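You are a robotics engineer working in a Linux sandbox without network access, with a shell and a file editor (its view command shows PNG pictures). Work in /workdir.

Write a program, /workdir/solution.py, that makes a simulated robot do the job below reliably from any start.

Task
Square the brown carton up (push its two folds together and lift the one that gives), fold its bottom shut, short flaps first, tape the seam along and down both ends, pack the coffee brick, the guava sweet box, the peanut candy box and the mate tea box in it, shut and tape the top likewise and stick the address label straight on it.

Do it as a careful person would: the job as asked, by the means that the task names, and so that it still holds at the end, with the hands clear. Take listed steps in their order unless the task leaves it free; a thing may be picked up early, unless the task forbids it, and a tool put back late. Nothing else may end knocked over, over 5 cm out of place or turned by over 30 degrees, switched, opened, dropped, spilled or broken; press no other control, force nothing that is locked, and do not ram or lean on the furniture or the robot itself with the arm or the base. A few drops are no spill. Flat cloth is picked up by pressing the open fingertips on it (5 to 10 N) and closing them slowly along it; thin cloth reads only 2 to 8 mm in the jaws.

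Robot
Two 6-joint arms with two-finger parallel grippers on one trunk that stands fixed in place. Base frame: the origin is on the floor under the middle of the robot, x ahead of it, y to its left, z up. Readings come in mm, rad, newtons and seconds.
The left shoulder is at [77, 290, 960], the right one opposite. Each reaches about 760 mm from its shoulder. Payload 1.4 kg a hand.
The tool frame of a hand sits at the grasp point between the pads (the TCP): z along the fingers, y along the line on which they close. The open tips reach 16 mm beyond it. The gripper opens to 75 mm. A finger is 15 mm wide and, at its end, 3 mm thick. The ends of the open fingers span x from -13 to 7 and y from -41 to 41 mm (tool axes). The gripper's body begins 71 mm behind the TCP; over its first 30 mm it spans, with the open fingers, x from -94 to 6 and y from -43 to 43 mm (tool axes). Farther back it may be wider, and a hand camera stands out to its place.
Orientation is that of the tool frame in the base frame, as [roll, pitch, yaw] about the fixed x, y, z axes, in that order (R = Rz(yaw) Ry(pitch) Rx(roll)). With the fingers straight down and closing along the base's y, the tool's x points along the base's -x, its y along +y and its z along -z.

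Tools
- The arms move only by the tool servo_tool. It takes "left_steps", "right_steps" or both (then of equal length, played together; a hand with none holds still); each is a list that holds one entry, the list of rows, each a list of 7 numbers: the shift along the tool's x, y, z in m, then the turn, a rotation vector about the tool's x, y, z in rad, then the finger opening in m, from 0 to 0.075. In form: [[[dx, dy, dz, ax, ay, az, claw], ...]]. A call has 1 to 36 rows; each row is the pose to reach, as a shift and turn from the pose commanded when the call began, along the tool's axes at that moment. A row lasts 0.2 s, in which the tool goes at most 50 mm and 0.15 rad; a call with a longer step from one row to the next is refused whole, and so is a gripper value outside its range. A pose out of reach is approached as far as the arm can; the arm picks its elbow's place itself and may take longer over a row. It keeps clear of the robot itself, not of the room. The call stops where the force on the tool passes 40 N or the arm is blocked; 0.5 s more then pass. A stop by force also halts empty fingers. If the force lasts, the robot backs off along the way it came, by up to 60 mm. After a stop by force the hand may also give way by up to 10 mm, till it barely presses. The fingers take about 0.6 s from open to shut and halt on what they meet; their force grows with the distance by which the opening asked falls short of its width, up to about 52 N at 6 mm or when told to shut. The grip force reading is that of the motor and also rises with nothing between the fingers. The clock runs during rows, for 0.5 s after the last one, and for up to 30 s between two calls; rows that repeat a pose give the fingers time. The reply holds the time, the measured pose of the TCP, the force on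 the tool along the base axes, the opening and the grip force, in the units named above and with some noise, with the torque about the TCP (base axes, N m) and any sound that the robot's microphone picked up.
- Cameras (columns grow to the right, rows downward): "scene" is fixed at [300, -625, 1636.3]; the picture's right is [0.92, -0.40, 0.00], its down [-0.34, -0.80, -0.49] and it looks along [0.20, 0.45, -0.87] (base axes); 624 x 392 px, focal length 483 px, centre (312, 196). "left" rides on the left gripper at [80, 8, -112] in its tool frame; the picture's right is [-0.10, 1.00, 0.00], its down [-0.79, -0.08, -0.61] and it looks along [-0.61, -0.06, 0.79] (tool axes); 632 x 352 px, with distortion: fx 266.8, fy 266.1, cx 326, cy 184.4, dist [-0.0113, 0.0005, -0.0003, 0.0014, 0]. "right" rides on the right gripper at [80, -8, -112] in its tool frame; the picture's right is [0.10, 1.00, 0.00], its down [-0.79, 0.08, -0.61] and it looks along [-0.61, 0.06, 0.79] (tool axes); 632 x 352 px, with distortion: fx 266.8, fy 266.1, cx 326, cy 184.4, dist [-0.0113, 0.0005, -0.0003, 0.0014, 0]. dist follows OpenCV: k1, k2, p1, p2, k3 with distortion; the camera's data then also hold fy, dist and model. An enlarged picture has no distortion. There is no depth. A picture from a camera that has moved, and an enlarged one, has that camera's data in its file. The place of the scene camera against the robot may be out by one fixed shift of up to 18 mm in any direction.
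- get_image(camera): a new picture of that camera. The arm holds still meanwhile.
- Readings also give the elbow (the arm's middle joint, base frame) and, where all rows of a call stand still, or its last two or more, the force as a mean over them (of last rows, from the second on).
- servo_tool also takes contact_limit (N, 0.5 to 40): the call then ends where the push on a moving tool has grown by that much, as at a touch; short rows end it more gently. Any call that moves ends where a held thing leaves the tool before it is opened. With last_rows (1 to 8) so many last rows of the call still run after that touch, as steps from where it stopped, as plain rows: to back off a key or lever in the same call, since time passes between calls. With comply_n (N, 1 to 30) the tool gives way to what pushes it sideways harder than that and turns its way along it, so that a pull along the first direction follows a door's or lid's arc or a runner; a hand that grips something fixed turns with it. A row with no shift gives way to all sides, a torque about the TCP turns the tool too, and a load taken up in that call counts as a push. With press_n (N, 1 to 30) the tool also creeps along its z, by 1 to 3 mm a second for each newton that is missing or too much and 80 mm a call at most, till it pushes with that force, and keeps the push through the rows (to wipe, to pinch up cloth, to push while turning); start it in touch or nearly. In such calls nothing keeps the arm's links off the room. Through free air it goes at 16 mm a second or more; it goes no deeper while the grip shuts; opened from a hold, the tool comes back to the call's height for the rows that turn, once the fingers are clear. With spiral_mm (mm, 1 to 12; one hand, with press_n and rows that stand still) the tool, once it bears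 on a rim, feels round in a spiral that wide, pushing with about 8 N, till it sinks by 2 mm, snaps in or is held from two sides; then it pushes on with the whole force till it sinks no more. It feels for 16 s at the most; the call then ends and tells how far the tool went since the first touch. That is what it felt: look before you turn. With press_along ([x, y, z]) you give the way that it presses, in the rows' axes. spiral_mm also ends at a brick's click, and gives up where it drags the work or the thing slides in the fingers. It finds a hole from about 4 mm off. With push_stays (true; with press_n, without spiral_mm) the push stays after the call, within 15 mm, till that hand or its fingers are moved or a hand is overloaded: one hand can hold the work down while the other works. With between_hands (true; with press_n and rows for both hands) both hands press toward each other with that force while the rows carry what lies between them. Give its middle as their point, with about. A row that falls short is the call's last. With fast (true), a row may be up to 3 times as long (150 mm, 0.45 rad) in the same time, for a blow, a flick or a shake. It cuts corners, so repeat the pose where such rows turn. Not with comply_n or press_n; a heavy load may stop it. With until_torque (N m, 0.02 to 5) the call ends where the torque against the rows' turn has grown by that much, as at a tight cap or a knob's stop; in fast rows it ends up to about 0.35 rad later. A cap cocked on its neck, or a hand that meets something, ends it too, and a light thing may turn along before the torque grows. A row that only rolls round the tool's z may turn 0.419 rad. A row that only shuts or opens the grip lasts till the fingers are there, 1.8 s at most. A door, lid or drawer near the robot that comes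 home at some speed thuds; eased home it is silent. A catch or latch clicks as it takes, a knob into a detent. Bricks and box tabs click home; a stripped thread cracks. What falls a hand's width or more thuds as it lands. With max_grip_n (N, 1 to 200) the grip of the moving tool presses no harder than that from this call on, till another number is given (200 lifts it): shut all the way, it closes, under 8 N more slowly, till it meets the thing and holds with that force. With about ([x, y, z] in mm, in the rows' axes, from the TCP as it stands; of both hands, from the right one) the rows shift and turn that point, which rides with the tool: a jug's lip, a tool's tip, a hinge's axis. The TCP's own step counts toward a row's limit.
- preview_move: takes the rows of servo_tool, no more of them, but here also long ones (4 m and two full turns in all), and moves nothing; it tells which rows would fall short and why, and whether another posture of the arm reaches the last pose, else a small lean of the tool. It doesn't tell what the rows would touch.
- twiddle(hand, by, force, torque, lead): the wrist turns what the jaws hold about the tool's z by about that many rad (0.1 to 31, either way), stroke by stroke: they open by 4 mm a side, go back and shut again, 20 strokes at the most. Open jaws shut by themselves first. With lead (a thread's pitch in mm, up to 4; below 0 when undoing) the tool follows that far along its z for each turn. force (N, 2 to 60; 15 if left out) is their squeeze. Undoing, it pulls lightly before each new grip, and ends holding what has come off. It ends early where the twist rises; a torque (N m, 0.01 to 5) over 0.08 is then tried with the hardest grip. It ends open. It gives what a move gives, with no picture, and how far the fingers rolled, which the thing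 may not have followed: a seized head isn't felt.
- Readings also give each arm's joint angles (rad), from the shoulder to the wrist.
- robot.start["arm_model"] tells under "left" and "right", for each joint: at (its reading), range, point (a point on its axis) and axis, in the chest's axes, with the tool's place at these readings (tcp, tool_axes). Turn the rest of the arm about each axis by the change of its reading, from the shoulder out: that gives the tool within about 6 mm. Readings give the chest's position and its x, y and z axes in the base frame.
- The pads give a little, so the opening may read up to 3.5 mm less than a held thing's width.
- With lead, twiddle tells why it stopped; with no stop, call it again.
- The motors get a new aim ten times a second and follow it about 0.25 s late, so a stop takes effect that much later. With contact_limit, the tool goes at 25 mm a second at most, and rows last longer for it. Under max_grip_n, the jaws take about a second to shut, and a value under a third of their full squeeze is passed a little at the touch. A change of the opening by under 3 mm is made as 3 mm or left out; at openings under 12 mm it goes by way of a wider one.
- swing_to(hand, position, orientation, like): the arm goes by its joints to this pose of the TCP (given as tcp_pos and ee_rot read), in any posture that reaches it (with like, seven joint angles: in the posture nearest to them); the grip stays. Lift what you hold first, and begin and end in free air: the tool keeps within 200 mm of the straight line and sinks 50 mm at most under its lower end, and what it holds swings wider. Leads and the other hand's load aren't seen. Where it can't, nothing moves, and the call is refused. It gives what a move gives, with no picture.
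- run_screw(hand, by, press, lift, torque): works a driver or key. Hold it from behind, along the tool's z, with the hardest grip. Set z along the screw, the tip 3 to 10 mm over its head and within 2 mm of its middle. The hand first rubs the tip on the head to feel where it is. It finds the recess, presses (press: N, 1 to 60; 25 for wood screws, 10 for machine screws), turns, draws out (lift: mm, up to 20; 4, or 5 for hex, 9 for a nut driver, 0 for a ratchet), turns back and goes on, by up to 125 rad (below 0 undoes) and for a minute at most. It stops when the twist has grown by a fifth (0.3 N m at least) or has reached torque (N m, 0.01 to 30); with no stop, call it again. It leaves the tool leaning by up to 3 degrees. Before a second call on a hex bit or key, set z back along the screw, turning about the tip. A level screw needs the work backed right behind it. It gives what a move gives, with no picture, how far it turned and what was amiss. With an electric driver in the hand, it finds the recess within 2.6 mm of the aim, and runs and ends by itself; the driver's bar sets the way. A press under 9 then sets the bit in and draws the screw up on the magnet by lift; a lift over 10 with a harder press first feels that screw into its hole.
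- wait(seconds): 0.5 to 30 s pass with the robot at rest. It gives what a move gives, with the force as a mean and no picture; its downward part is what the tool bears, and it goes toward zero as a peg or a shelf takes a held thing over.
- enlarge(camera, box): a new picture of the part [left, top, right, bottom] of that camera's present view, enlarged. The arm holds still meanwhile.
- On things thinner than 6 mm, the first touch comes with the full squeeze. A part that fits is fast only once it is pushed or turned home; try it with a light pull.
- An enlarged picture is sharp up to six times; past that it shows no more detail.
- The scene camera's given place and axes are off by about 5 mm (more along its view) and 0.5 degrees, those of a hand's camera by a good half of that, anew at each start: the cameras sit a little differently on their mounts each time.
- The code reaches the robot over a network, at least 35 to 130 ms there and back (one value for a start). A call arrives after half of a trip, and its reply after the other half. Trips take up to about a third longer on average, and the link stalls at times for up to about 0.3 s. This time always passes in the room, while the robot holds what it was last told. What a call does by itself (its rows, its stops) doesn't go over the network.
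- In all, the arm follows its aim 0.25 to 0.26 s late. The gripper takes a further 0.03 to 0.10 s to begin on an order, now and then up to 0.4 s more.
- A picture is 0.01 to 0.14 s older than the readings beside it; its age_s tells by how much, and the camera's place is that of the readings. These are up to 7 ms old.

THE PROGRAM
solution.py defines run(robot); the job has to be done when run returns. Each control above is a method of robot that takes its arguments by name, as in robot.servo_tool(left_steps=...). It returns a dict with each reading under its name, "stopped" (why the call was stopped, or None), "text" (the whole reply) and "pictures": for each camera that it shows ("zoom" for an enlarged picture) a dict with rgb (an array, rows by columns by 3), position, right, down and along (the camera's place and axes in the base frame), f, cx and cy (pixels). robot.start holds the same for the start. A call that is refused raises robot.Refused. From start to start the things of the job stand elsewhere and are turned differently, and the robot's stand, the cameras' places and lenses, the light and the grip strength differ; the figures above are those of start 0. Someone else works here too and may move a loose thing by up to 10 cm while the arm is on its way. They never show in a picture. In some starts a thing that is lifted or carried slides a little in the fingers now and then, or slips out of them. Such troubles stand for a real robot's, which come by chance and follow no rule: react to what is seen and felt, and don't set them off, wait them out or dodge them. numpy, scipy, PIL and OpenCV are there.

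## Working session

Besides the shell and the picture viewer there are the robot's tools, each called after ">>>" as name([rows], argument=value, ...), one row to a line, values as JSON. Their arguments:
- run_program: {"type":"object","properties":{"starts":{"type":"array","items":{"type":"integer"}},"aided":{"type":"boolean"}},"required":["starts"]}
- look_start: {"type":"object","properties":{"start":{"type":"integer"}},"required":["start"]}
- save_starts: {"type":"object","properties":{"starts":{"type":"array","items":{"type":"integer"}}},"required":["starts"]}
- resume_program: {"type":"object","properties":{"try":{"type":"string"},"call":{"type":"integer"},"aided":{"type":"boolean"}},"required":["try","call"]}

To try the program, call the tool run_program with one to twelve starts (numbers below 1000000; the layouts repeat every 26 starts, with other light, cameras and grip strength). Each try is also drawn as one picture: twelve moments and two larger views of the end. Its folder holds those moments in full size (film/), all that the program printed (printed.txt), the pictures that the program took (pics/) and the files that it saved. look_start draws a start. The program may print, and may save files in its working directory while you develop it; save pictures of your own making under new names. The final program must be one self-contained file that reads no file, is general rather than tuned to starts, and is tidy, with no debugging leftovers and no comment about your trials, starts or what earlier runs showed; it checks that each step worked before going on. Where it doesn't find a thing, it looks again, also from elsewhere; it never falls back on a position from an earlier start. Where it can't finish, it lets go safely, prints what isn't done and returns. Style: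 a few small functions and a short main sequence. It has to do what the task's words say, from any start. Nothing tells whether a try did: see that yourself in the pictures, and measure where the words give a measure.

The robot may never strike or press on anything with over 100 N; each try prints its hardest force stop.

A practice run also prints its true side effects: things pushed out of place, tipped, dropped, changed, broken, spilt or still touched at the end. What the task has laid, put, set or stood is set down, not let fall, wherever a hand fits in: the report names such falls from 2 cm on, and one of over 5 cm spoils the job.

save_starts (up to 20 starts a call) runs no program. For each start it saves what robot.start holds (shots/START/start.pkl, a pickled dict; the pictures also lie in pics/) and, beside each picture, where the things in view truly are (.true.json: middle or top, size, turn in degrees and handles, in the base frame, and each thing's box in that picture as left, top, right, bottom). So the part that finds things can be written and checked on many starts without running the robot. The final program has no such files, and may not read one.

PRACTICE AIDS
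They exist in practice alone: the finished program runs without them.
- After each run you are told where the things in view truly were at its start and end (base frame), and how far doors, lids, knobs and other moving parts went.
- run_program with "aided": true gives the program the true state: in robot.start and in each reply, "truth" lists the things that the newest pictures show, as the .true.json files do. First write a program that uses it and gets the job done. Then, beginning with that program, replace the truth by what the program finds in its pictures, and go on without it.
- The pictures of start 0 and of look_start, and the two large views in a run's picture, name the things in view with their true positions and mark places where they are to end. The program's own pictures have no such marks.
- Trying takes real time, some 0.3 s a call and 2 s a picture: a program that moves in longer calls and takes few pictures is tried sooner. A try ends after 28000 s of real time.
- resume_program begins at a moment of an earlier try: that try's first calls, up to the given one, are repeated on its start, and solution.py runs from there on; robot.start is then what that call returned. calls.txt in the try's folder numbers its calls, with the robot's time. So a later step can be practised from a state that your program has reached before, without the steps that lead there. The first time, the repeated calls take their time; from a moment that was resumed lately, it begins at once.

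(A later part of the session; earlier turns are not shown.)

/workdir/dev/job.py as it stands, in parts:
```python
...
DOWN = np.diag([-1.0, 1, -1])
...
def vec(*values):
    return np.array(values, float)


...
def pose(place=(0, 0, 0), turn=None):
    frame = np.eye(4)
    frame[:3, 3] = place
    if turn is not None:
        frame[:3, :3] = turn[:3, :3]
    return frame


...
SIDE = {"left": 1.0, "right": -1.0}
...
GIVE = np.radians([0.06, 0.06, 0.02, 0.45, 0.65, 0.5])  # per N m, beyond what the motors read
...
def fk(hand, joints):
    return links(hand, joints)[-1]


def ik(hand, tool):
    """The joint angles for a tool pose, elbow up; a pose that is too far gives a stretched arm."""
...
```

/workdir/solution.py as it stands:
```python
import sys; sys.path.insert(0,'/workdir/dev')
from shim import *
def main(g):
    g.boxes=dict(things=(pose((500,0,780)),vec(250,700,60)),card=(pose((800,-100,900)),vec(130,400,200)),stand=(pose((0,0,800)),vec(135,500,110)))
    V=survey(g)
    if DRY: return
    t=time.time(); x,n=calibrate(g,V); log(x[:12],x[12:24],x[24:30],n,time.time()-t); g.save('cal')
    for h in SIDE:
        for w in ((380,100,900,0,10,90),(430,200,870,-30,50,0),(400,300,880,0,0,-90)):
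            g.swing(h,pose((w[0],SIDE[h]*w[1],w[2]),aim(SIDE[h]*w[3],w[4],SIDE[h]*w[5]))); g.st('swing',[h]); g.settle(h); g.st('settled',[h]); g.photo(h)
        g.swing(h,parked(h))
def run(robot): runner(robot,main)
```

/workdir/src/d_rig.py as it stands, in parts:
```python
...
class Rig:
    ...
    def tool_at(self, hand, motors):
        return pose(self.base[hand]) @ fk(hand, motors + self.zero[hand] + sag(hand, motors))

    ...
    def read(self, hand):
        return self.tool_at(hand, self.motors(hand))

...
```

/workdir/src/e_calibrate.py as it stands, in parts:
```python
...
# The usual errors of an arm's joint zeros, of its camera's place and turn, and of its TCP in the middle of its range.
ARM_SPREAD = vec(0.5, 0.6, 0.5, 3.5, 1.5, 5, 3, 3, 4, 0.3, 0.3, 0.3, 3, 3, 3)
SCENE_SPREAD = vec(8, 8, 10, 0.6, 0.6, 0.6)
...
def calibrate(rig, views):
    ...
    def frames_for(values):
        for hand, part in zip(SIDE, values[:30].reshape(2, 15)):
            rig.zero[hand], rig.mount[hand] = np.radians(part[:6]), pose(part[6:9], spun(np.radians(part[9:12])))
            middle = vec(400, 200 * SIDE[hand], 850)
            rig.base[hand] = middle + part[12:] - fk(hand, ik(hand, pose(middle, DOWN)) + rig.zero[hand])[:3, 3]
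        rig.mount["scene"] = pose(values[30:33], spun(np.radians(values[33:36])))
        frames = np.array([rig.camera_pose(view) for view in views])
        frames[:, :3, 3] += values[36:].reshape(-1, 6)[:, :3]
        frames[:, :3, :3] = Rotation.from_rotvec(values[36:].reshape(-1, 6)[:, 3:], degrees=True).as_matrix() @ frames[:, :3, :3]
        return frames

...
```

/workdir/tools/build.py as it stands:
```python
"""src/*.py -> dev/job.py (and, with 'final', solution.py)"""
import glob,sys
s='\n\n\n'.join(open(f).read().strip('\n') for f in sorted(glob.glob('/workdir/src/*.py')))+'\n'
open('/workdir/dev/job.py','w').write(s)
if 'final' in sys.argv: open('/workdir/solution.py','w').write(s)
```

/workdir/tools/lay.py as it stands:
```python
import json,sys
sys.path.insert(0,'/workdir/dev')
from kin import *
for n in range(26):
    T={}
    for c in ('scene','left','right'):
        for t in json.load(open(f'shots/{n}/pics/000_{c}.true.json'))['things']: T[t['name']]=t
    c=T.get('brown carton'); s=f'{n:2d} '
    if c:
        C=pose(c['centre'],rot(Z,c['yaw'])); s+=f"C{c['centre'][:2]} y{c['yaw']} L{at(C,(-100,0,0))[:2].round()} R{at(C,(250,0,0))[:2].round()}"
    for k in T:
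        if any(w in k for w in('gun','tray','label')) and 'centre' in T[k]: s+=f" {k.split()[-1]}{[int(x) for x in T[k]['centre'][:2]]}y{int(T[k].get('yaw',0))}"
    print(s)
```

```bash
cd /workdir && python3 - <<'E'
p='src/e_calibrate.py'; s=open(p).read()
s=s.replace('''            middle = vec(400, 200 * SIDE[hand], 850)
            rig.base[hand] = middle + part[12:] - fk(hand, ik(hand, pose(middle, DOWN)) + rig.zero[hand])[:3, 3]
''','''            middle = pose((400, 200 * SIDE[hand], 850), DOWN)
            rig.base[hand] += middle[:3, 3] + part[12:] - rig.tool_at(hand, ik(hand, middle))[:3, 3]
''').replace("0.3, 0.3, 0.3, 3, 3, 3)","0.3, 0.3, 0.3, 2.5, 3.5, 1.5)")
open(p,'w').write(s)
E
python3 tools/build.py; (python3 tools/caltest.py 077_start12 > /tmp/a1.txt &  python3 tools/caltest.py 077_start22 > /tmp/a2.txt; wait); grep error /tmp/a1.txt /tmp/a2.txt; cat dev/exp_square.py; cat runs/033_start17/solution.py; cat runs/042_start17/solution.py tools/s_pinch.py
```

```text
/tmp/a1.txt:   error [array([-1. ,  3.2, -2.3]), array([-1.3,  2.3, -2. ])]
/tmp/a2.txt:   error [array([-0.9,  1.8, -3.5]), array([-1.1,  1.2, -1.8])]
import sys; sys.path.insert(0,'/workdir/dev')
from h import *
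def main(g):
    C=g.mem['C']; ex=C[:3,0]; g.mem['skip']=['label feeder']; yaw=-94
    Rr=aim(yaw+180,37,90); J=9; Rl=aim(yaw,30,-90); low=vec(0,-np.sign(Rr[2,1])*J/2,16); up=vec(0,np.sign(Rr[2,1])*(J/2+3.5),16)
    g.move(left=tip_at(at(C,(-112,0,15)),Rl),right=tip_at(at(C,(272,0,25)),Rr,low),jaw=dict(right=J))
    g.move(left=tip_at(at(C,(-112,0,-1)),Rl),right=tip_at(at(C,(266,0,-1)),Rr,low),speed=30)
    g.move(left=tip_at(at(C,(-92,0,-1)),Rl),right=tip_at(at(C,(250,0,-1)),Rr,low),speed=30); g.st()
    R0=g.read('right'); Lr=g.read('left')
    g.move(left=loaded('left',Lr,ex*10-Z*4),right=loaded('right',pose(Z*3)@R0,-ex*10,up),speed=30); g.st()
    p0=at(g.read('right'),up); p0[2]=TABLE+9; B=p0-ex*150-Z*5; log(at(inv(C),p0))
    def force(a): return min(24,200/a+4)
    def way(a): return ex*np.cos(np.radians(a))+Z*np.sin(np.radians(a))
    def R(a): return aim(yaw+180,np.interp(a,(15,60),(37,25)),90)
    for a in (6,10,15,25,40,55,70,80,90):
        d=unit(ex*200+150*way(a))
        g.move(left=loaded('left',Lr,ex*force(a)-Z*4),right=loaded('right',tip_at(B+150*way(a),R(a),up),-d*force(a)-Z*np.interp(a,(40,70),(0,3)),up),speed=50)
        if a>20: g.st(a); g.angles(look=True)
    g.pic('r','right',box=[226,80,426,220]); g.save('sq2')
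    g.go('left',[pose(-ex*12+Z*60)@Lr,pose(-ex*40+Z*110)@Lr]); g.go('left',tip_at((380,150,920),DOWN)); g.angles(look=True)
    for top in (100,110,120,130):
        g.go('right',loaded('right',tip_at(B+150*way(top),R(90),up),-way(top)*7-ex*2,up),speed=50); g.st(top,['right']); g.angles(look=True)
    g.pic('l','left'); g.pic('r','right',box=[226,80,426,220])
    g.go('right',[loaded('right',tip_at(B+150*way(a),R(90),up),-way(a)*4,up) for a in range(top,85,-10)],speed=50); g.angles(look=True)
    g.shift('right',Z*30+ex*20,speed=50); g.angles('free',look=True); g.call('wait',seconds=10); g.angles('free',look=True)
    g.pic('s',about=at(C,(0,0,70))); g.save('sq3')
def run(robot): runner(robot,main,'sq0')
import sys; sys.path.insert(0,'/workdir/dev')
from h import *
def main(g):
    C=g.mem['C']; ex=C[:3,0]; g.mem['skip']=['label feeder']; yaw=-94
    Rr=aim(yaw+180,25,90); J=9; up=vec(0,np.sign(Rr[2,1])*(J/2+3.5),16); Lr=g.read('left')
    B=at(C,(99.5,0,4))
    def way(a): return ex*np.cos(np.radians(a))+Z*np.sin(np.radians(a))
    g.go('left',[pose(-ex*12+Z*60)@Lr,pose(-ex*40+Z*110)@Lr]); g.go('left',tip_at((350,220,960),DOWN))
    def arc(a,f,e): return loaded('right',tip_at(B+150*way(a),Rr,up),-way(a)*f-ex*e,up)
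    g.go('right',[arc(a,7,2) for a in (100,110,120,130)],speed=50); g.angles(look=True)
    for a in (137,143):
        g.go('right',arc(a,6,3),speed=50); g.st(a,['right']); g.angles(look=True)
    g.pic('s',about=at(C,(0,0,70)))
    g.go('right',[arc(a,4,0) for a in range(140,95,-10)],speed=50); g.angles(look=True)
    g.shift('right',Z*40+ex*30,speed=50); g.angles('free',look=True)
    g.go('right',tip_at((380,-420,950),DOWN),jaw=60)
    g.pic('s',about=at(C,(0,0,70))); g.angles(); g.save('sq3')
def run(robot): runner(robot,main,'sq2')
import sys; sys.path.insert(0,'/workdir/dev'); sys.path.insert(0,'/workdir/tools')
from h import *
from s_pinch import grasp
def main(g):
    c=g.truth['brown carton']; g.mem['skip']=[]
    K=tube(*c['centre'][:2],c['yaw'],0)@pose((12,0,0)); G=grasp(-5,52,1,d=14); G0=pose(G[:3,3],rot(X,-12)@G[:3,:3])
    g.mem['panels']=panels(K); g.go('right',tip_at((330,-480,980),DOWN))
    g.swing('left',K@pose((-130,-45,90))@G0); g.go('left',K@pose((-30,-45,30))@G0,jaw=30); g.angles(look=True); g.go('left',K@pose((0,-40,5))@G0,jaw=30); g.go('left',K@pose((0,0,2))@G0,speed=60); g.st('at',['left']); g.pic('l','left')
    g.grip('left',0); g.st('shut',['left']); g.angles(look=True)
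    g.mem['panels']=None; g.shift('left',Z*60,speed=50); g.st('lift',['left']); g.angles(look=True); g.call('wait',seconds=3); g.angles(look=True)
    x0,y0=K[:2,3]
    for a in (20,40,60,75,90):
        s=a/90; g.go('left',tube(x0+s*(450-x0),y0+s*(-190-y0),c['yaw']+s*(-45-c['yaw']),a,12)@G,speed=100,spin=30); g.st(a,['left']); g.angles(look=True)
    g.shift('left',-Z*12,speed=40); g.angles(look=True); g.pic('s',about=(450,-190,850)); g.save('pin0')
    g.grip('left',25); g.shift('left',Z*45,speed=50); g.angles('free',look=True); g.save('up0')
def run(robot): runner(robot,main,'sq3')
import sys; sys.path.insert(0,'/workdir/dev')
from plan import *
def grasp(x0,dl,sg,d=12,side=None):
    if side is None:
        z=vec(np.sin(np.radians(dl)),np.cos(np.radians(dl)),0); y=Z*sg
        return pose((x0,-126.5+d,76.75),np.column_stack([np.cross(y,z),y,z]))
    z=vec(0,np.cos(np.radians(dl)),-np.sin(np.radians(dl))); y=X*sg
    return pose((side*101.75,-123+d,x0),np.column_stack([np.cross(y,z),y,z]))
def lying(x,y,yaw): return pose((x,y,818.5),rot(Z,yaw))
def standing(x,y,yaw): return pose((x,y,866.5),rot(Z,yaw)@rot(X,-90))
if __name__=='__main__':
  for hand in SIDE:
    for sg in (1,-1):
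      for dl in (-60,-45,-30,-15,0,15,30,45,60):
        s=f'{hand} sg{sg} dl{dl}: start '
        for (x,y,yaw) in ((460,-146,-95),(400,-200,-65),(400,-200,-110),(520,-200,-90),(450,-300,20)):
            s+='%4d'%max(margin(hand,lying(x,y,yaw)@grasp(x0,dl,sg)) for x0 in (-50,0,50))
        s+=' | end '
        for yaw in range(-180,180,30): s+='%4d'%margin(hand,standing(400,-200,yaw)@grasp(0,dl,sg))
        print(s)
```

```bash
cd /workdir && cat dev/plan.py dev/flap.py; sed -n '/def hand_points/,$p' dev/kin.py; python3 tools/lay.py 2>&1 | head -40
```

```text
from kin import *
def dense(hand, jaw):
    """Denser outline of a gripper (without the last 14 mm of the fingers)."""
    out = []
    zs, backs, thicks = (-58, -40, -20, 0, 16), (-80, -52, -35, -16, -5), (21, 16, 11, 6, 3.5)
    for z in np.arange(-58, 3, 10):
        b, t = np.interp(z, zs, backs), np.interp(z, zs, thicks)
        for s in (-1, 1):
            out += [(x, s * (jaw / 2 + np.interp(x, (b, 6), (4, t))), z) for x in np.linspace(b, 6, 2 + int(-b / 14))]
    out += [(x, y, z) for x in np.linspace(-94, 6, 9) for y in np.linspace(-43, 43, 8) for z in (-68, -84, -101) if z == -68 or x in (-94, 6) or abs(y) == 43]
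    out += [(-44 + 36 * np.cos(a), 36 * np.sin(a), z) for a in np.arange(12) * PI / 6 for z in range(-200, -110, 14)]
    out += [(x, 8 * SIDE[hand] + y, z) for x in range(12, 93, 10) for y in (-14, 14) for z in (-102, -115, -128)]
    return np.array(out, float)
def slab(p, a, b, n, la, lb, t=3.5):
    """box from point p: +-la/2 along a, lb along b, t along n"""
    return pose(p + b * lb / 2 + n * t / 2, np.column_stack([a, b, np.cross(a, b)])), vec(la / 2, lb / 2, t / 2)
def flap_box(W, ang, width):
    p, n = W; a = np.radians(ang)
    return slab(p, np.cross(n, Z), Z * np.cos(a) + n * np.sin(a), Z * np.sin(a) - n * np.cos(a), width, 76)
def carton(W, **ang):
    out = []
    for k in ('front', 'back', 'left', 'right'):
        w = 200 if k in ('front', 'back') else 146
        out += [flap_box(W[k], ang.get(k, 0), w), slab(W[k][0], np.cross(W[k][1], Z), -Z, -W[k][1], w, W[k][0][2] - TABLE)]
    return out
def gap(P, T, boxes):
    Q = at(T, P); return min(box_gap(*b, Q) for b in boxes)
TURNS = [(h, t, r) for t in range(10, 81, 10) for h in range(-180, 180, 15) for r in range(-180, 180, 30)]
def pick(hand, steps, jaw=0, n=1, tip=(0, 0, 16), turns=TURNS, cap=12, other=None):
    """steps: (tip point, boxes). Best fixed turn."""
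    P = dense(hand, jaw); out = []
    for w in turns:
        R = aim(*w); m = 99
        for p, _ in steps:
            m = min(m, margin(hand, tip_at(p, R, tip)))
            if m < 2: break
        if m >= 2:
            c = min(gap(P, tip_at(p, R, tip), B) for p, B in steps)
            o = 99
            if other and c > -2:
                o = min(hands_gap(*((tip_at(p, R, tip), jaw, *other) if hand == 'left' else (*other, tip_at(p, R, tip), jaw))) for p, _ in steps)
            out.append((float(round(min(m / 2, c, o / 2, cap) + m / 100, 1)), w, round(m), round(c), round(o)))
    out.sort(reverse=True)
    return out[:n]
def tube(x,y,yaw,a,up=0):
    """frame of the squared carton: x left->right, y toward its top, z front->back; a = 0 lying, 90 bottom up, -90 upright"""
    r=np.radians(a); return pose((x,y,TABLE+up+126.5*abs(np.sin(r))+78.5*np.cos(r)),rot(Z,yaw)@rot(X,-a))
def hinge(K,side,end):
    """middle of a flap's hinge, inward direction, outward along the axis"""
    n=dict(l=X,r=-X,f=Z,b=-Z)[side]; e=-Y if end=='B' else Y
    return at(K,-n*(100 if side in 'lr' else 75)+e*(47 if side in 'lr' else 50.5)),K[:3,:3]@n,K[:3,:3]@e
def panels(K,**ang):
    out={}
    for s in 'lrfb':
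        w=150 if s in 'lr' else 200
        for end in 'BT':
            p,n,e=hinge(K,s,end); a=np.radians(ang.get(s+end,0))
            out[s+end]=slab(p,np.cross(n,e),e*np.cos(a)+n*np.sin(a),e*np.sin(a)-n*np.cos(a),w-3,76)
        out[s+'W']=slab(p,np.cross(n,e),-e,-n,w,94 if s in 'lr' else 101)
    return out
def hand_boxes(hand,T,jaw):
    q=ik(hand,T); out=[(T@pose((-44,0,-86)),vec(50,43,17)),(T@pose((-44,0,-150)),vec(36,36,55)),(T@pose((49,8*SIDE[hand],-115)),vec(45,14,14)),
         (T@pose((-5,0,-2)),vec(11,jaw/2+7,18)),(T@pose((-30,0,-44)),vec(36,jaw/2+17,25))]
    if q is not None:
        F=links(hand,q); out+=[(F[3]@pose((0,0,-20)),vec(38,42,55)),(F[3]@pose((55,0,-74)),vec(35,28,28)),(F[2]@pose((122,0,55)),vec(125,34,34)),(F[1]@pose((0,0,132)),vec(55,55,165))]
    return out
def arm_points(hand,T,jaw):
    P=[at(T,dense(hand,jaw)),motor(hand,T)]; q=ik(hand,T)
    if q is not None:
        F=links(hand,q); c=np.array([(a,b) for a in (-1,0,1) for b in (-1,0,1) if a or b])
        P+=[at(F[3],[(38*a,42*b,z) for a,b in c for z in (-74,-40,0,35)]),at(F[2],[(x,34*a,55+34*b) for a,b in c for x in range(0,250,35)]),at(F[1],[(55*a,55*b,z) for a,b in c for z in range(0,300,40)])]
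    return np.vstack(P)
def hands_gap(Tl,jl,Tr,jr):
    return min(min(box_gap(*b,arm_points('right',Tr,jr)) for b in hand_boxes('left',Tl,jl)),min(box_gap(*b,arm_points('left',Tl,jl)) for b in hand_boxes('right',Tr,jr)))
def flap_frame(K,side,end,a):
    """origin mid hinge, z along the flap from its hinge, y its inner normal"""
    p,n,e=hinge(K,side,end); r=np.radians(a); z=e*np.cos(r)+n*np.sin(r); y=n*np.cos(r)-e*np.sin(r)
    return pose(p,np.column_stack([np.cross(y,z),y,z]))
def pinch(s,dl,sg,r=62):
    z=vec(np.sin(np.radians(dl)),0,-np.cos(np.radians(dl))); y=Y*sg
    return pose((s,-1.75,r),np.column_stack([np.cross(y,z),y,z]))
def short_stroke(K,side,end,sg,dl,s,lean,dl2,r=44,turn=50,top=140,jaw=44):
    """(flap angle, pose, jaw) of a pinch-fold-push stroke"""
    def T(a,h,d,w):
        R=(flap_frame(K,side,end,h)@pinch(0,d,sg))[:3,:3]; return tip_at(at(flap_frame(K,side,end,a),(s,-3.5,r)),R,vec(0,-sg*w/2,16))
    out=[(a,T(a,a,dl,3.5),0) for a in np.arange(0,turn+1,10)]
    out+=[(turn,T(turn,turn,dl,jaw),jaw)]
    for a in np.arange(turn+10,top+1,10):
        k=min(1,(a-turn)/50); out.append((a,T(a,turn+k*(lean-turn),dl+k*(dl2-dl),jaw),jaw))
    return out
def on_flap(K,side,end,a,r=50,s=0,off=7): return at(flap_frame(K,side,end,a),(s,-off,r))
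def near_panels(K,end,skip=(),**ang): return [b for k,b in panels(K,**ang).items() if k[1] in (end,'W') and k not in skip]
def motor(hand,T):
    q=ik(hand,T)
    if q is None: return T[:3,3][None]
    return at(links(hand,q)[3],[(x,30*np.cos(a),-74+30*np.sin(a)) for x in (35,60,90) for a in np.arange(8)*PI/4])
from h import *
def walls(g):
    """hinge middle (top of standing carton) and inward direction for each wall"""
    c=g.truth['brown carton']; u=rot(Z,c['yaw'])@X; w=np.cross(Z,u); a=np.radians(g.truth['right wall']['now']); s=u*np.cos(a)+w*np.sin(a)
    f=vec(*c['centre'])+Z*50.5+w*1.75; n=np.cross(s,Z)
    return dict(front=(f,w),back=(f+150*s,-w),left=(f-100*u+75*s-Z*3.5,n),right=(f+100*u+75*s-Z*3.5,-n),mid=(f+75*s,u))
def arc(W,a,r,out=3.5):
    p,n=W; a=np.radians(a); return p+r*(Z*np.cos(a)+n*np.sin(a))+out*(Z*np.sin(a)-n*np.cos(a))
def heading(n): return np.degrees(np.arctan2(n[1],n[0]))
from plan import *
def standing(g):
    g.call('get_image',camera='scene'); c=g.truth['brown carton']; R=rot(Z,c['yaw']); a=np.radians(g.truth['right wall']['now'])
    p=vec(*c['centre'])+R@vec(75*np.cos(a),76.75,0)
    K=tube(p[0],p[1],c['yaw'],90); g.mem['K']=K; g.mem['ang']={k[0]+k.split()[1][0].upper():t['now'] for k,t in g.truth.items() if 'flap' in k}; flaps(g); return K
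def flaps(g,skip=(),**a):
    g.mem['ang'].update(a); g.mem['panels']={k:b for k,b in panels(g.mem['K'],**g.mem['ang']).items() if k not in skip}
def stroke(g,hand,rows,**k):
    g.play({hand:[(T,j) for a,T,j in rows]},**k)
def up(h,T,d): p=at(T,(0,0,16))+Z*d; return tip_at(p,leant(h,p,T[:3,:3],room=8))
def take(g,h,T,jaw=30):
    g.swing(h,up(h,T,48)); g.go(h,up(h,T,48),jaw=jaw); g.go(h,T,speed=60); g.grip(h,0); g.angles('took',look=True)
def drop(g,h): g.grip(h,20); g.go(h,up(h,g.cmd[h],48))
def P(K,side,a,w,r=50,s=0,off=7,end='B'): return tip_at(on_flap(K,side,end,a,r,s,off),aim(*w))
import h as _h
def need(g,**lim):
    if _h.DRY: return
    for k,(lo,hi) in lim.items():
        v=[t['now'] for n,t in g.truth.items() if 'now' in t and n[0]+n.split()[1][0].upper()==k][0]
        if not lo<=v<=hi: g.pic('fail',about=g.mem['K'][:3,3]+Z*50,half=170); raise SystemError(f'{k}={v}')
def dry_set(g,K,**a):
    if _h.DRY: g.mem['K']=K; flaps(g,**a); return K
    return standing(g)
def hand_points(hand, jaw):
    """Points on the outline of a gripper, in its tool frame."""
    out = []
    for z, back, thick in ((16, -5, 3.5), (0, -16, 6), (-20, -35, 11), (-40, -52, 16), (-58, -80, 21)):
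        for s in (-1, 1):
            out += [(6, s * jaw / 2, z), (6, s * (jaw / 2 + thick), z), (back, s * (jaw / 2 + 4), z),
                    (back / 2, s * (jaw / 2 + thick * 0.8), z)]
    out += [(x, y, z) for x in (-94, -69, -44, -19, 6) for y in (-43, -21, 0, 21, 43) for z in (-68, -101)]
    out += [(-44 + 36 * np.cos(a), 36 * np.sin(a), z) for a in np.arange(8) * PI / 4 for z in (-130, -165, -200)]
    out += [(x, 8 * SIDE[hand] + y, z) for x in (30, 60, 92) for y in (-14, 14) for z in (-102, -128)]
    return np.array(out, float)


def box_gap(frame, half, points):
    """The least distance of points from a box; below 0 if one lies inside."""
    d = np.abs(at(inv(frame), points)) - half
    return (np.linalg.norm(np.maximum(d, 0), axis=-1) + np.minimum(d.max(-1), 0)).min()


def jacobian(hand, q, point):
    """Shift (mm) of a point that rides with the tool, and its turn, for each joint."""
    s, frames = SIDE[hand], links(hand, q)
    ways = [-s * Z, Y, Y, Y, s * X, s * Z]
    spin = np.array([f[:3, :3] @ w for f, w in zip(frames, ways)])
    return np.vstack([np.cross(spin, [point - f[:3, 3] for f in frames[:6]]).T, spin.T])


STIFFNESS = vec(330, 300, 300, 15.5, 14, 9.5)


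def loaded(hand, t, force, point=(0, 0, 16)):
    """The pose to command so that the tool, standing at t, pushes with this force at a point of it."""
    q = ik(hand, t)
    return fk(hand, q + jacobian(hand, q, at(t, point))[:3].T @ force / 1000 / STIFFNESS)
 0 C[520.0, -203.0] y-100.0 L[ 537. -105.] R[ 477. -449.] label[611, 29]y-99 tray[434, 110]y91
 1 C[426.0, -95.0] y-87.0 L[421.   5.] R[ 439. -345.] label[570, 156]y-80 tray[415, 160]y-90
 2 C[431.0, -190.0] y-90.0 L[431. -90.] R[ 431. -440.] label[576, 83]y-113 tray[412, 108]y-96
 3 C[510.0, -150.0] y-90.0 L[510. -50.] R[ 510. -400.] label[622, 100]y-90 tray[451, 147]y-81 feeder[655, 100]y-90
 4 C[481.0, -140.0] y-95.0 L[490. -40.] R[ 459. -389.] label[576, 141]y-85 tray[433, 138]y-90
 5  label[522, 0]y-90
 6 C[410.0, -250.0] y-90.0 L[ 410. -150.] R[ 410. -500.] label[522, 0]y-90 tray[355, 58]y97
 7  label[527, 51]y-86 tray[369, 60]y-177
 8 C[368.0, -245.0] y-102.0 L[ 389. -147.] R[ 316. -490.] label[526, -43]y-83 gun[451, -576]y-6
 9 C[460.0, -200.0] y-90.0 L[ 460. -100.] R[ 460. -450.] label[572, 50]y-90 tray[420, 37]y87
10 C[394.0, -170.0] y-98.0 L[408. -71.] R[ 359. -418.] label[526, 20]y-90
11 C[398.0, -199.0] y-88.0 L[395. -99.] R[ 407. -449.] label[522, 50]y-90
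12 C[474.0, -240.0] y-76.0 L[ 450. -143.] R[ 534. -483.] label[608, 33]y-85 tray[457, 58]y-90
13 C[453.0, -134.0] y-65.0 L[411. -43.] R[ 559. -361.] label[571, 94]y-80 tray[398, 109]y-97
14 C[510.0, -250.0] y-90.0 L[ 510. -150.] R[ 510. -500.] label[622, 0]y-90 tray[465, 10]y-90
15 C[434.0, -167.0] y-65.0 L[392. -76.] R[ 540. -394.] label[560, 72]y-83 tray[406, 109]y-97 feeder[593, 75]y-83
16 C[454.0, -233.0] y-110.0 L[ 488. -139.] R[ 368. -468.] label[562, 61]y-84
17 C[487.0, -77.0] y-91.0 L[489.  23.] R[ 483. -327.] label[576, 105]y-91 tray[418, 162]y-87 feeder[609, 105]y-91
18 C[411.0, -346.0] y20.0 L[ 317. -380.] R[ 646. -260.] label[572, 0]y-90
19 C[415.0, -149.0] y-76.0 L[391. -52.] R[ 475. -392.] label[574, 87]y-86 tray[407, 100]y89
20 C[459.0, -157.0] y-88.0 L[456. -57.] R[ 468. -407.] label[574, 86]y-79 tray[397, 64]y10
21 C[464.0, -249.0] y-74.0 L[ 436. -153.] R[ 533. -489.] label[574, 8]y-73 tray[413, 107]y-92
22 C[535.0, -241.0] y-89.0 L[ 533. -141.] R[ 539. -491.] label[615, -17]y-93 tray[454, 0]y10
23 C[523.0, -213.0] y-80.0 L[ 506. -115.] R[ 566. -459.] label[625, 72]y-100 tray[451, 21]y-87
24 C[494.0, -153.0] y-81.0 L[478. -54.] R[ 533. -400.] label[624, 117]y-93 tray[479, 114]y-89
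25 C[443.0, -193.0] y-105.0 L[469. -96.] R[ 378. -434.] label[568, 34]y-109 tray[411, 61]y-85
```

View /workdir/start0/pics/000_scene.png

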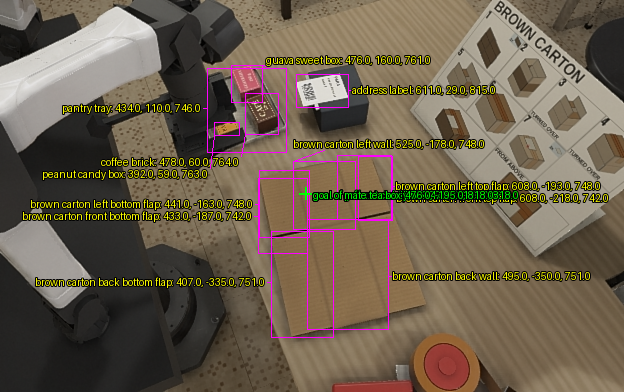

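```bash
cd /workdir && for r in 044 049 060; do echo "#### $r"; tail -n +2 runs/${r}_start17/solution.py; done; cat dev/tape.py
```

```text
#### 044
from flap import *
def above(T,d):
    p=at(T,(0,0,16))+Z*d; return tip_at(p,leant('right',p,T[:3,:3],room=8))
def fold(g,side,*par):
    K=standing(g); S=short_stroke(K,side,'B',*par); T0=S[0][1]
    g.swing('right',above(T0,48)); g.go('right',above(T0,48),jaw=40); g.go('right',T0,speed=60); g.grip('right',0); g.angles('pinched',look=True)
    for part in (S[1:6],S[6:7],S[7:11],S[11:14],S[14:]):
        for a,T,j in part: g.go('right',T,jaw=j,spin=35) if len(part)==1 else None
        if len(part)>1: g.go('right',[T for a,T,j in part],spin=35,speed=60)
        g.st(part[-1][0],['right']); g.angles(look=True)
    g.pic('s',about=K[:3,3]+Z*50,half=150)
    g.go('right',[T for a,T,j in S[-2:9:-1]]+[above(S[10][1],90)],speed=80); g.angles('free',look=True)
def main(g):
    g.go('left',pose(Z*45)@g.cmd['left'],jaw=25) if g.grip('left',25) is not None else None; g.swing('left',tip_at((380,150,950),DOWN))
    fold(g,'r',1,15,-30,10,0); g.save('f1')
    fold(g,'l',-1,-30,15,0,0); g.save('f2')
def run(robot): runner(robot,main,'pin0')
#### 049
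from flap import *
def main(g):
    K=standing(g); G=pinch(0,25,1)
    take(g,'right',flap_frame(K,'f','B',0)@G); g.mem['panels']=None
    K=tube(420,-200,-88,90); g.go('right',flap_frame(K,'f','B',0)@G,speed=50,spin=20); drop(g,'right'); K=dry_set(g,K); g.angles()
    S=dict(left='l',right='r'); y=heading(K[:3,0])
    def W(h,a): return (y+np.interp(a,(20,90),(10,6)) if h=='left' else y+np.interp(a,(20,80),(165,178)),np.interp(a,(20,90,140),(45,40,34)),0)
    def Q(h,a,off=7): return P(K,S[h],a,W(h,a),np.interp(a,(60,100),(52,46)),0,off)
    for h in ('right','left'): g.swing(h,up(h,Q(h,22,24),45))
    g.move(**{h:up(h,Q(h,22,24),45) for h in SIDE},jaw=dict(left=0,right=0)); g.move(**{h:Q(h,22,22) for h in SIDE}); flaps(g,skip=['lB','rB'])
    for A in ((30,40,50,60),(70,80,90,100),(110,120),(130,140),(147,)):
        g.move(**{h:[Q(h,a) for a in A] for h in SIDE},speed=60); g.st(A[-1]); g.angles(look=True); need(g,rB=(min(A[-1]-30,110),200))
    g.pic('s',about=K[:3,3]+Z*50,half=150)
    g.move(**{h:[Q(h,a) for a in (135,120,105,90,70)]+[up(h,Q(h,70),75)] for h in SIDE},speed=80); g.angles('free',look=True); g.save('f3')
    K=dry_set(g,K,lB=80,rB=80); W=dict(left=(-15,60,90),right=(75,40,30)); S=dict(left='f',right='b')
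    for h in ('right','left'): g.swing(h,up(h,P(K,S[h],0,W[h],58,off=22),42))
    g.move(**{h:P(K,S[h],0,W[h],58,off=22) for h in SIDE}); flaps(g,skip=['fB','bB'])
    for A in ((0,10,20,30),(40,50,60),(70,80,95)):
        g.move(**{h:[P(K,S[h],a,W[h],58 if a<50 else 45) for a in A] for h in SIDE},speed=60); g.st(A[-1]); g.angles(look=True); need(g,bB=(A[-1]-35,200))
    g.pic('s',about=K[:3,3]+Z*50,half=150); g.save('f4')
    g.move(**{h:[P(K,S[h],a,W[h],45,off=12) for a in (70,50,30)] for h in SIDE},speed=60); g.angles('free',look=True)
def run(robot): runner(robot,main,'f2')
#### 060
from tape import *
def main(g):
    K=standing(g); y=heading(K[:3,0])
    palm=tip_at(at(K,(-44,-49,-18)),aim(y+180,45,180),(-5,0,16))
    g.swing('left',pose(Z*30)@side(K,'b',0,55),jaw=36); g.go('left',side(K,'b',0,45)); g.go('left',side(K,'b',0),speed=60); g.grip('left',0)
    g.swing('right',pose(Z*95)@palm); flaps(g,skip=['lB','rB','bB']); g.go('right',palm,speed=60)
    g.go('left',[side(K,'b',a) for a in range(0,41,10)],spin=30)
    g.go('right',pose(Z*100)@palm,speed=80); g.go('right',up('right',pose(K[:3,0]*140+Z*60)@palm,0))
    g.go('left',[side(K,'b',a) for a in range(50,96,15)],spin=30); g.st(95,['left']); g.angles(look=True)
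    g.go('left',[side(K,'b',a) for a in (80,65,50,42)],spin=35); g.grip('left',25); g.go('left',side(K,'b',42,45)); g.angles('free',look=True)
    K=dry_set(g,K,bB=40,lB=87,rB=87)
    g.swing('left',side(K,'f',0,45),jaw=36); g.go('left',side(K,'f',0),speed=60); g.grip('left',0); flaps(g,skip=['fB'])
    g.go('left',[side(K,'f',a) for a in range(5,96,15)],spin=30); g.st(95,['left']); g.angles(look=True)
    g.go('left',[side(K,'f',a) for a in (80,65,50,42)],spin=35); g.mem['panels']={}
    K2=tube(450,-210,-48,90)
    g.go('left',[side(blend(K,K2,s),'f',42) for s in (.25,.5,.75,1)],speed=60,spin=25); g.angles('turned',look=True)
    g.grip('left',25); g.go('left',side(K2,'f',42,45)); g.angles('free',look=True)
    K=dry_set(g,K2,fB=40); y=heading(K[:3,0])
    R=aim(y,55,0); p=at(K,(-62,-54,0)); flaps(g,skip=['fB','bB'])
    g.swing('left',tip_at(p+Z*80,R),jaw=75); g.go('left',tip_at(p+Z*40,R),speed=40); g.angles(look=True)
    g.go('left',tip_at(p+Z*15,R),speed=30,jaw=55); g.go('left',loaded('left',tip_at(p+Z*2,R),-Z*12),speed=30); g.st('held',['left']); g.angles(look=True); need(g,fB=(80,99),bB=(80,99))
    g.mem['panels']={}; K=dry_set(g,K,fB=90,bB=90); top=at(K,(0,-54,0)); y=heading(K[:3,0])
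    G=gun_truth(g); g.mem['skip']=['red tape gun']
    N=pose((-50,-17,-2),aim(0,0)); V=pose((-50,-17,-2),aim(180,-15))
    g.swing('right',up('right',G@N,130),jaw=60); g.go('right',up('right',G@N,50)); g.go('right',G@N,speed=80); g.grip('right',0); hold_gun(g,G)
    G2=pose((450,-540,769),rot(Z,45))
    g.go('right',[carry(g,pose(Z*20)@G),carry(g,pose(Z*20)@G2)],speed=80); g.go('right',G2@N,speed=40); g.grip('right',60); free_gun(g)
    g.go('right',up('right',G2@N,60)); g.swing('right',pose(Z*70)@G2@V); g.pic('g','right'); G2=gun_truth(g) if not h.DRY else G2; g.mem['G2']=G2
    g.go('right',pose(Z*60)@G2@V); g.go('right',G2@V,speed=60); g.grip('right',0); hold_gun(g,G2)
    g.go('right',carry(g,pose(Z*160)@G2),speed=100)
    g.swing('right',carry(g,gun_pose(top+K[:3,0]*165-Z*10,y+180,8))); g.st('hang',['right']); g.pic('s',about=top,half=200); log(g.truth['red tape gun']); g.pic('l','left')
    log('model',(g.read('right')@g.mem['hold'])[:3,3]); g.save('t4')
import h
def run(robot): runner(robot,main,'f3')
from flap import *
ROLLER=vec(141,-50,0)
def ring(c,r,n,z): return [(c[0]+r*np.cos(a),c[1]+r*np.sin(a),h) for a in np.arange(n)*2*PI/n for h in z]
GUN=np.array(ring((33,8),55,24,(-27,0,25))+[(x,y,z) for x in np.linspace(-153,-24,9) for y in (-28,-6) for z in (-15,15)]+[(128,-24,z) for z in (-25,0,25)],float)
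NOSE=np.array(ring((141,-50),12.5,12,(-25,0,25)),float)
def gun_truth(g):
    t=g.truth['red tape gun']; return pose(t['centre'],rot(Z,t['yaw']))
def gun_pose(p,heading,gam):
    d=rot(Z,heading)@X; k=np.cross(Z,d)
    return pose(p,rot(k,-gam)@axes(k,-Z))@pose(-ROLLER)
def carry(g,G,F=(0,0,0),h='right'):
    H=g.mem['hold']; T=G@inv(H); q=ik(h,T)
    tau=jacobian(h,q,at(G,(30,0,0)))[:3].T@(Z*5)+jacobian(h,q,at(G,ROLLER))[:3].T@vec(*F)
    return fk(h,q+tau/1000/STIFFNESS)
def roller(g,h='right'): return at(g.read(h)@g.mem['hold'],ROLLER)
def hold_gun(g,G):
    g.mem['hold']=H=inv(g.read('right'))@G; g.mem['skip']=['red tape gun']; g.mem['load']={'right':at(H,GUN)}
def free_gun(g): g.mem['load']={}
def side(K,s,a,out=0):
    k=1 if s=='b' else -1; return flap_frame(K,s,'B',a)@pinch(k*(86+out),-k*75,-k,r=56+out*.25)
def look_from(hand,cam,target,up=Z):
    """tool pose that puts the hand camera at cam, looking at target (picture's down ~ up)"""
    s=SIDE[hand]; al=unit(vec(-0.61,-0.06*s,0.79)); dn=vec(-0.79,-0.08*s,-0.61)
    R=axes(vec(*target)-cam,up)@axes(al,dn).T
    return pose(vec(*cam)-R@vec(80,8*s,-112),R)
def look_best(hand,target,cams):
    best=None
    for c in cams:
        d=unit(vec(*target)-c)
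        for a in range(0,360,30):
            T=look_from(hand,vec(*c),target,rot(d,a)@Z); m=margin(hand,T)-0.02*min(a,360-a)
            low=at(T,hand_points(hand,75))[:,2].min()
            if low>830 and (best is None or m>best[0]): best=(m,T)
    return best[1]
def gun_true(g):
    from scipy.optimize import least_squares
    M=g.read('right')@g.mem['hold']; t=g.truth['red tape gun']
    if t['n']<g.n or 'handles' not in t: return M
    c=vec(*t['centre']); hv=vec(*t['handles'][0])-c
    def f(w):
        R=from_rotvec(w)@M[:3,:3]; x=R[:,0]; e=np.radians((heading(x)-t['yaw']+180)%360-180)*np.hypot(*x[:2])
        return [*(R@vec(-94,-17,0)-hv),e*200,(np.degrees(np.arccos(R[2,2]))-t['tilt'])*1.5,*(w*10)]
    return pose(c,from_rotvec(least_squares(f,np.zeros(3)).x)@M[:3,:3])
def seam(g):
    """true frame of the seam: origin mid top, x draw direction"""
    c=g.truth['brown carton']; R=rot(Z,c['yaw']); p=vec(*c['centre'])+R@vec(0,76.75,0)
    return pose((p[0],p[1],p[2]+53),rot(Z,c['yaw']+180))
class Stroke:
    def __init__(s,g): s.g=g; s.S=g.mem['S']; s.off=g.mem.get('off',np.zeros(3)); s.d=s.S[:3,0]; g.mem['quiet']=1
    skew=0
    def T(s,x,z,gam,F=(0,0,0)): return pose(s.off)@carry(s.g,gun_pose(at(s.S,(x,0,z)),heading(s.d)+s.skew,gam),F)
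    def tell(s,tag):
        g=s.g; g.call('get_image',camera='scene'); G=gun_true(g); C=seam(g); x=inv(C)[:3,:3]@G[:3,0]; c=g.truth['brown carton']; S=s.S
        log(tag,'model',I(at(inv(S),roller(g))),'true',I(at(inv(C)@G,ROLLER)),'gam %.0f'%np.degrees(np.arctan2(x[0],-x[2])),'axis',I(np.degrees((inv(C)[:3,:3]@G[:3,2])[[0,2]])),'F',I(inv(S)[:3,:3]@g.force('right')),'C',I(at(inv(S),C[:3,3])),c['yaw'],g.mem.pop('heard',''))
    def air(s,x,z,gam):
        g=s.g; g.go('right',s.T(x,z,gam),speed=60,spin=30)
        s.off=g.mem['off']=s.off+at(s.S,(x,0,z))-roller(g); g.go('right',s.T(x,z,gam),speed=30); s.tell('air')
```

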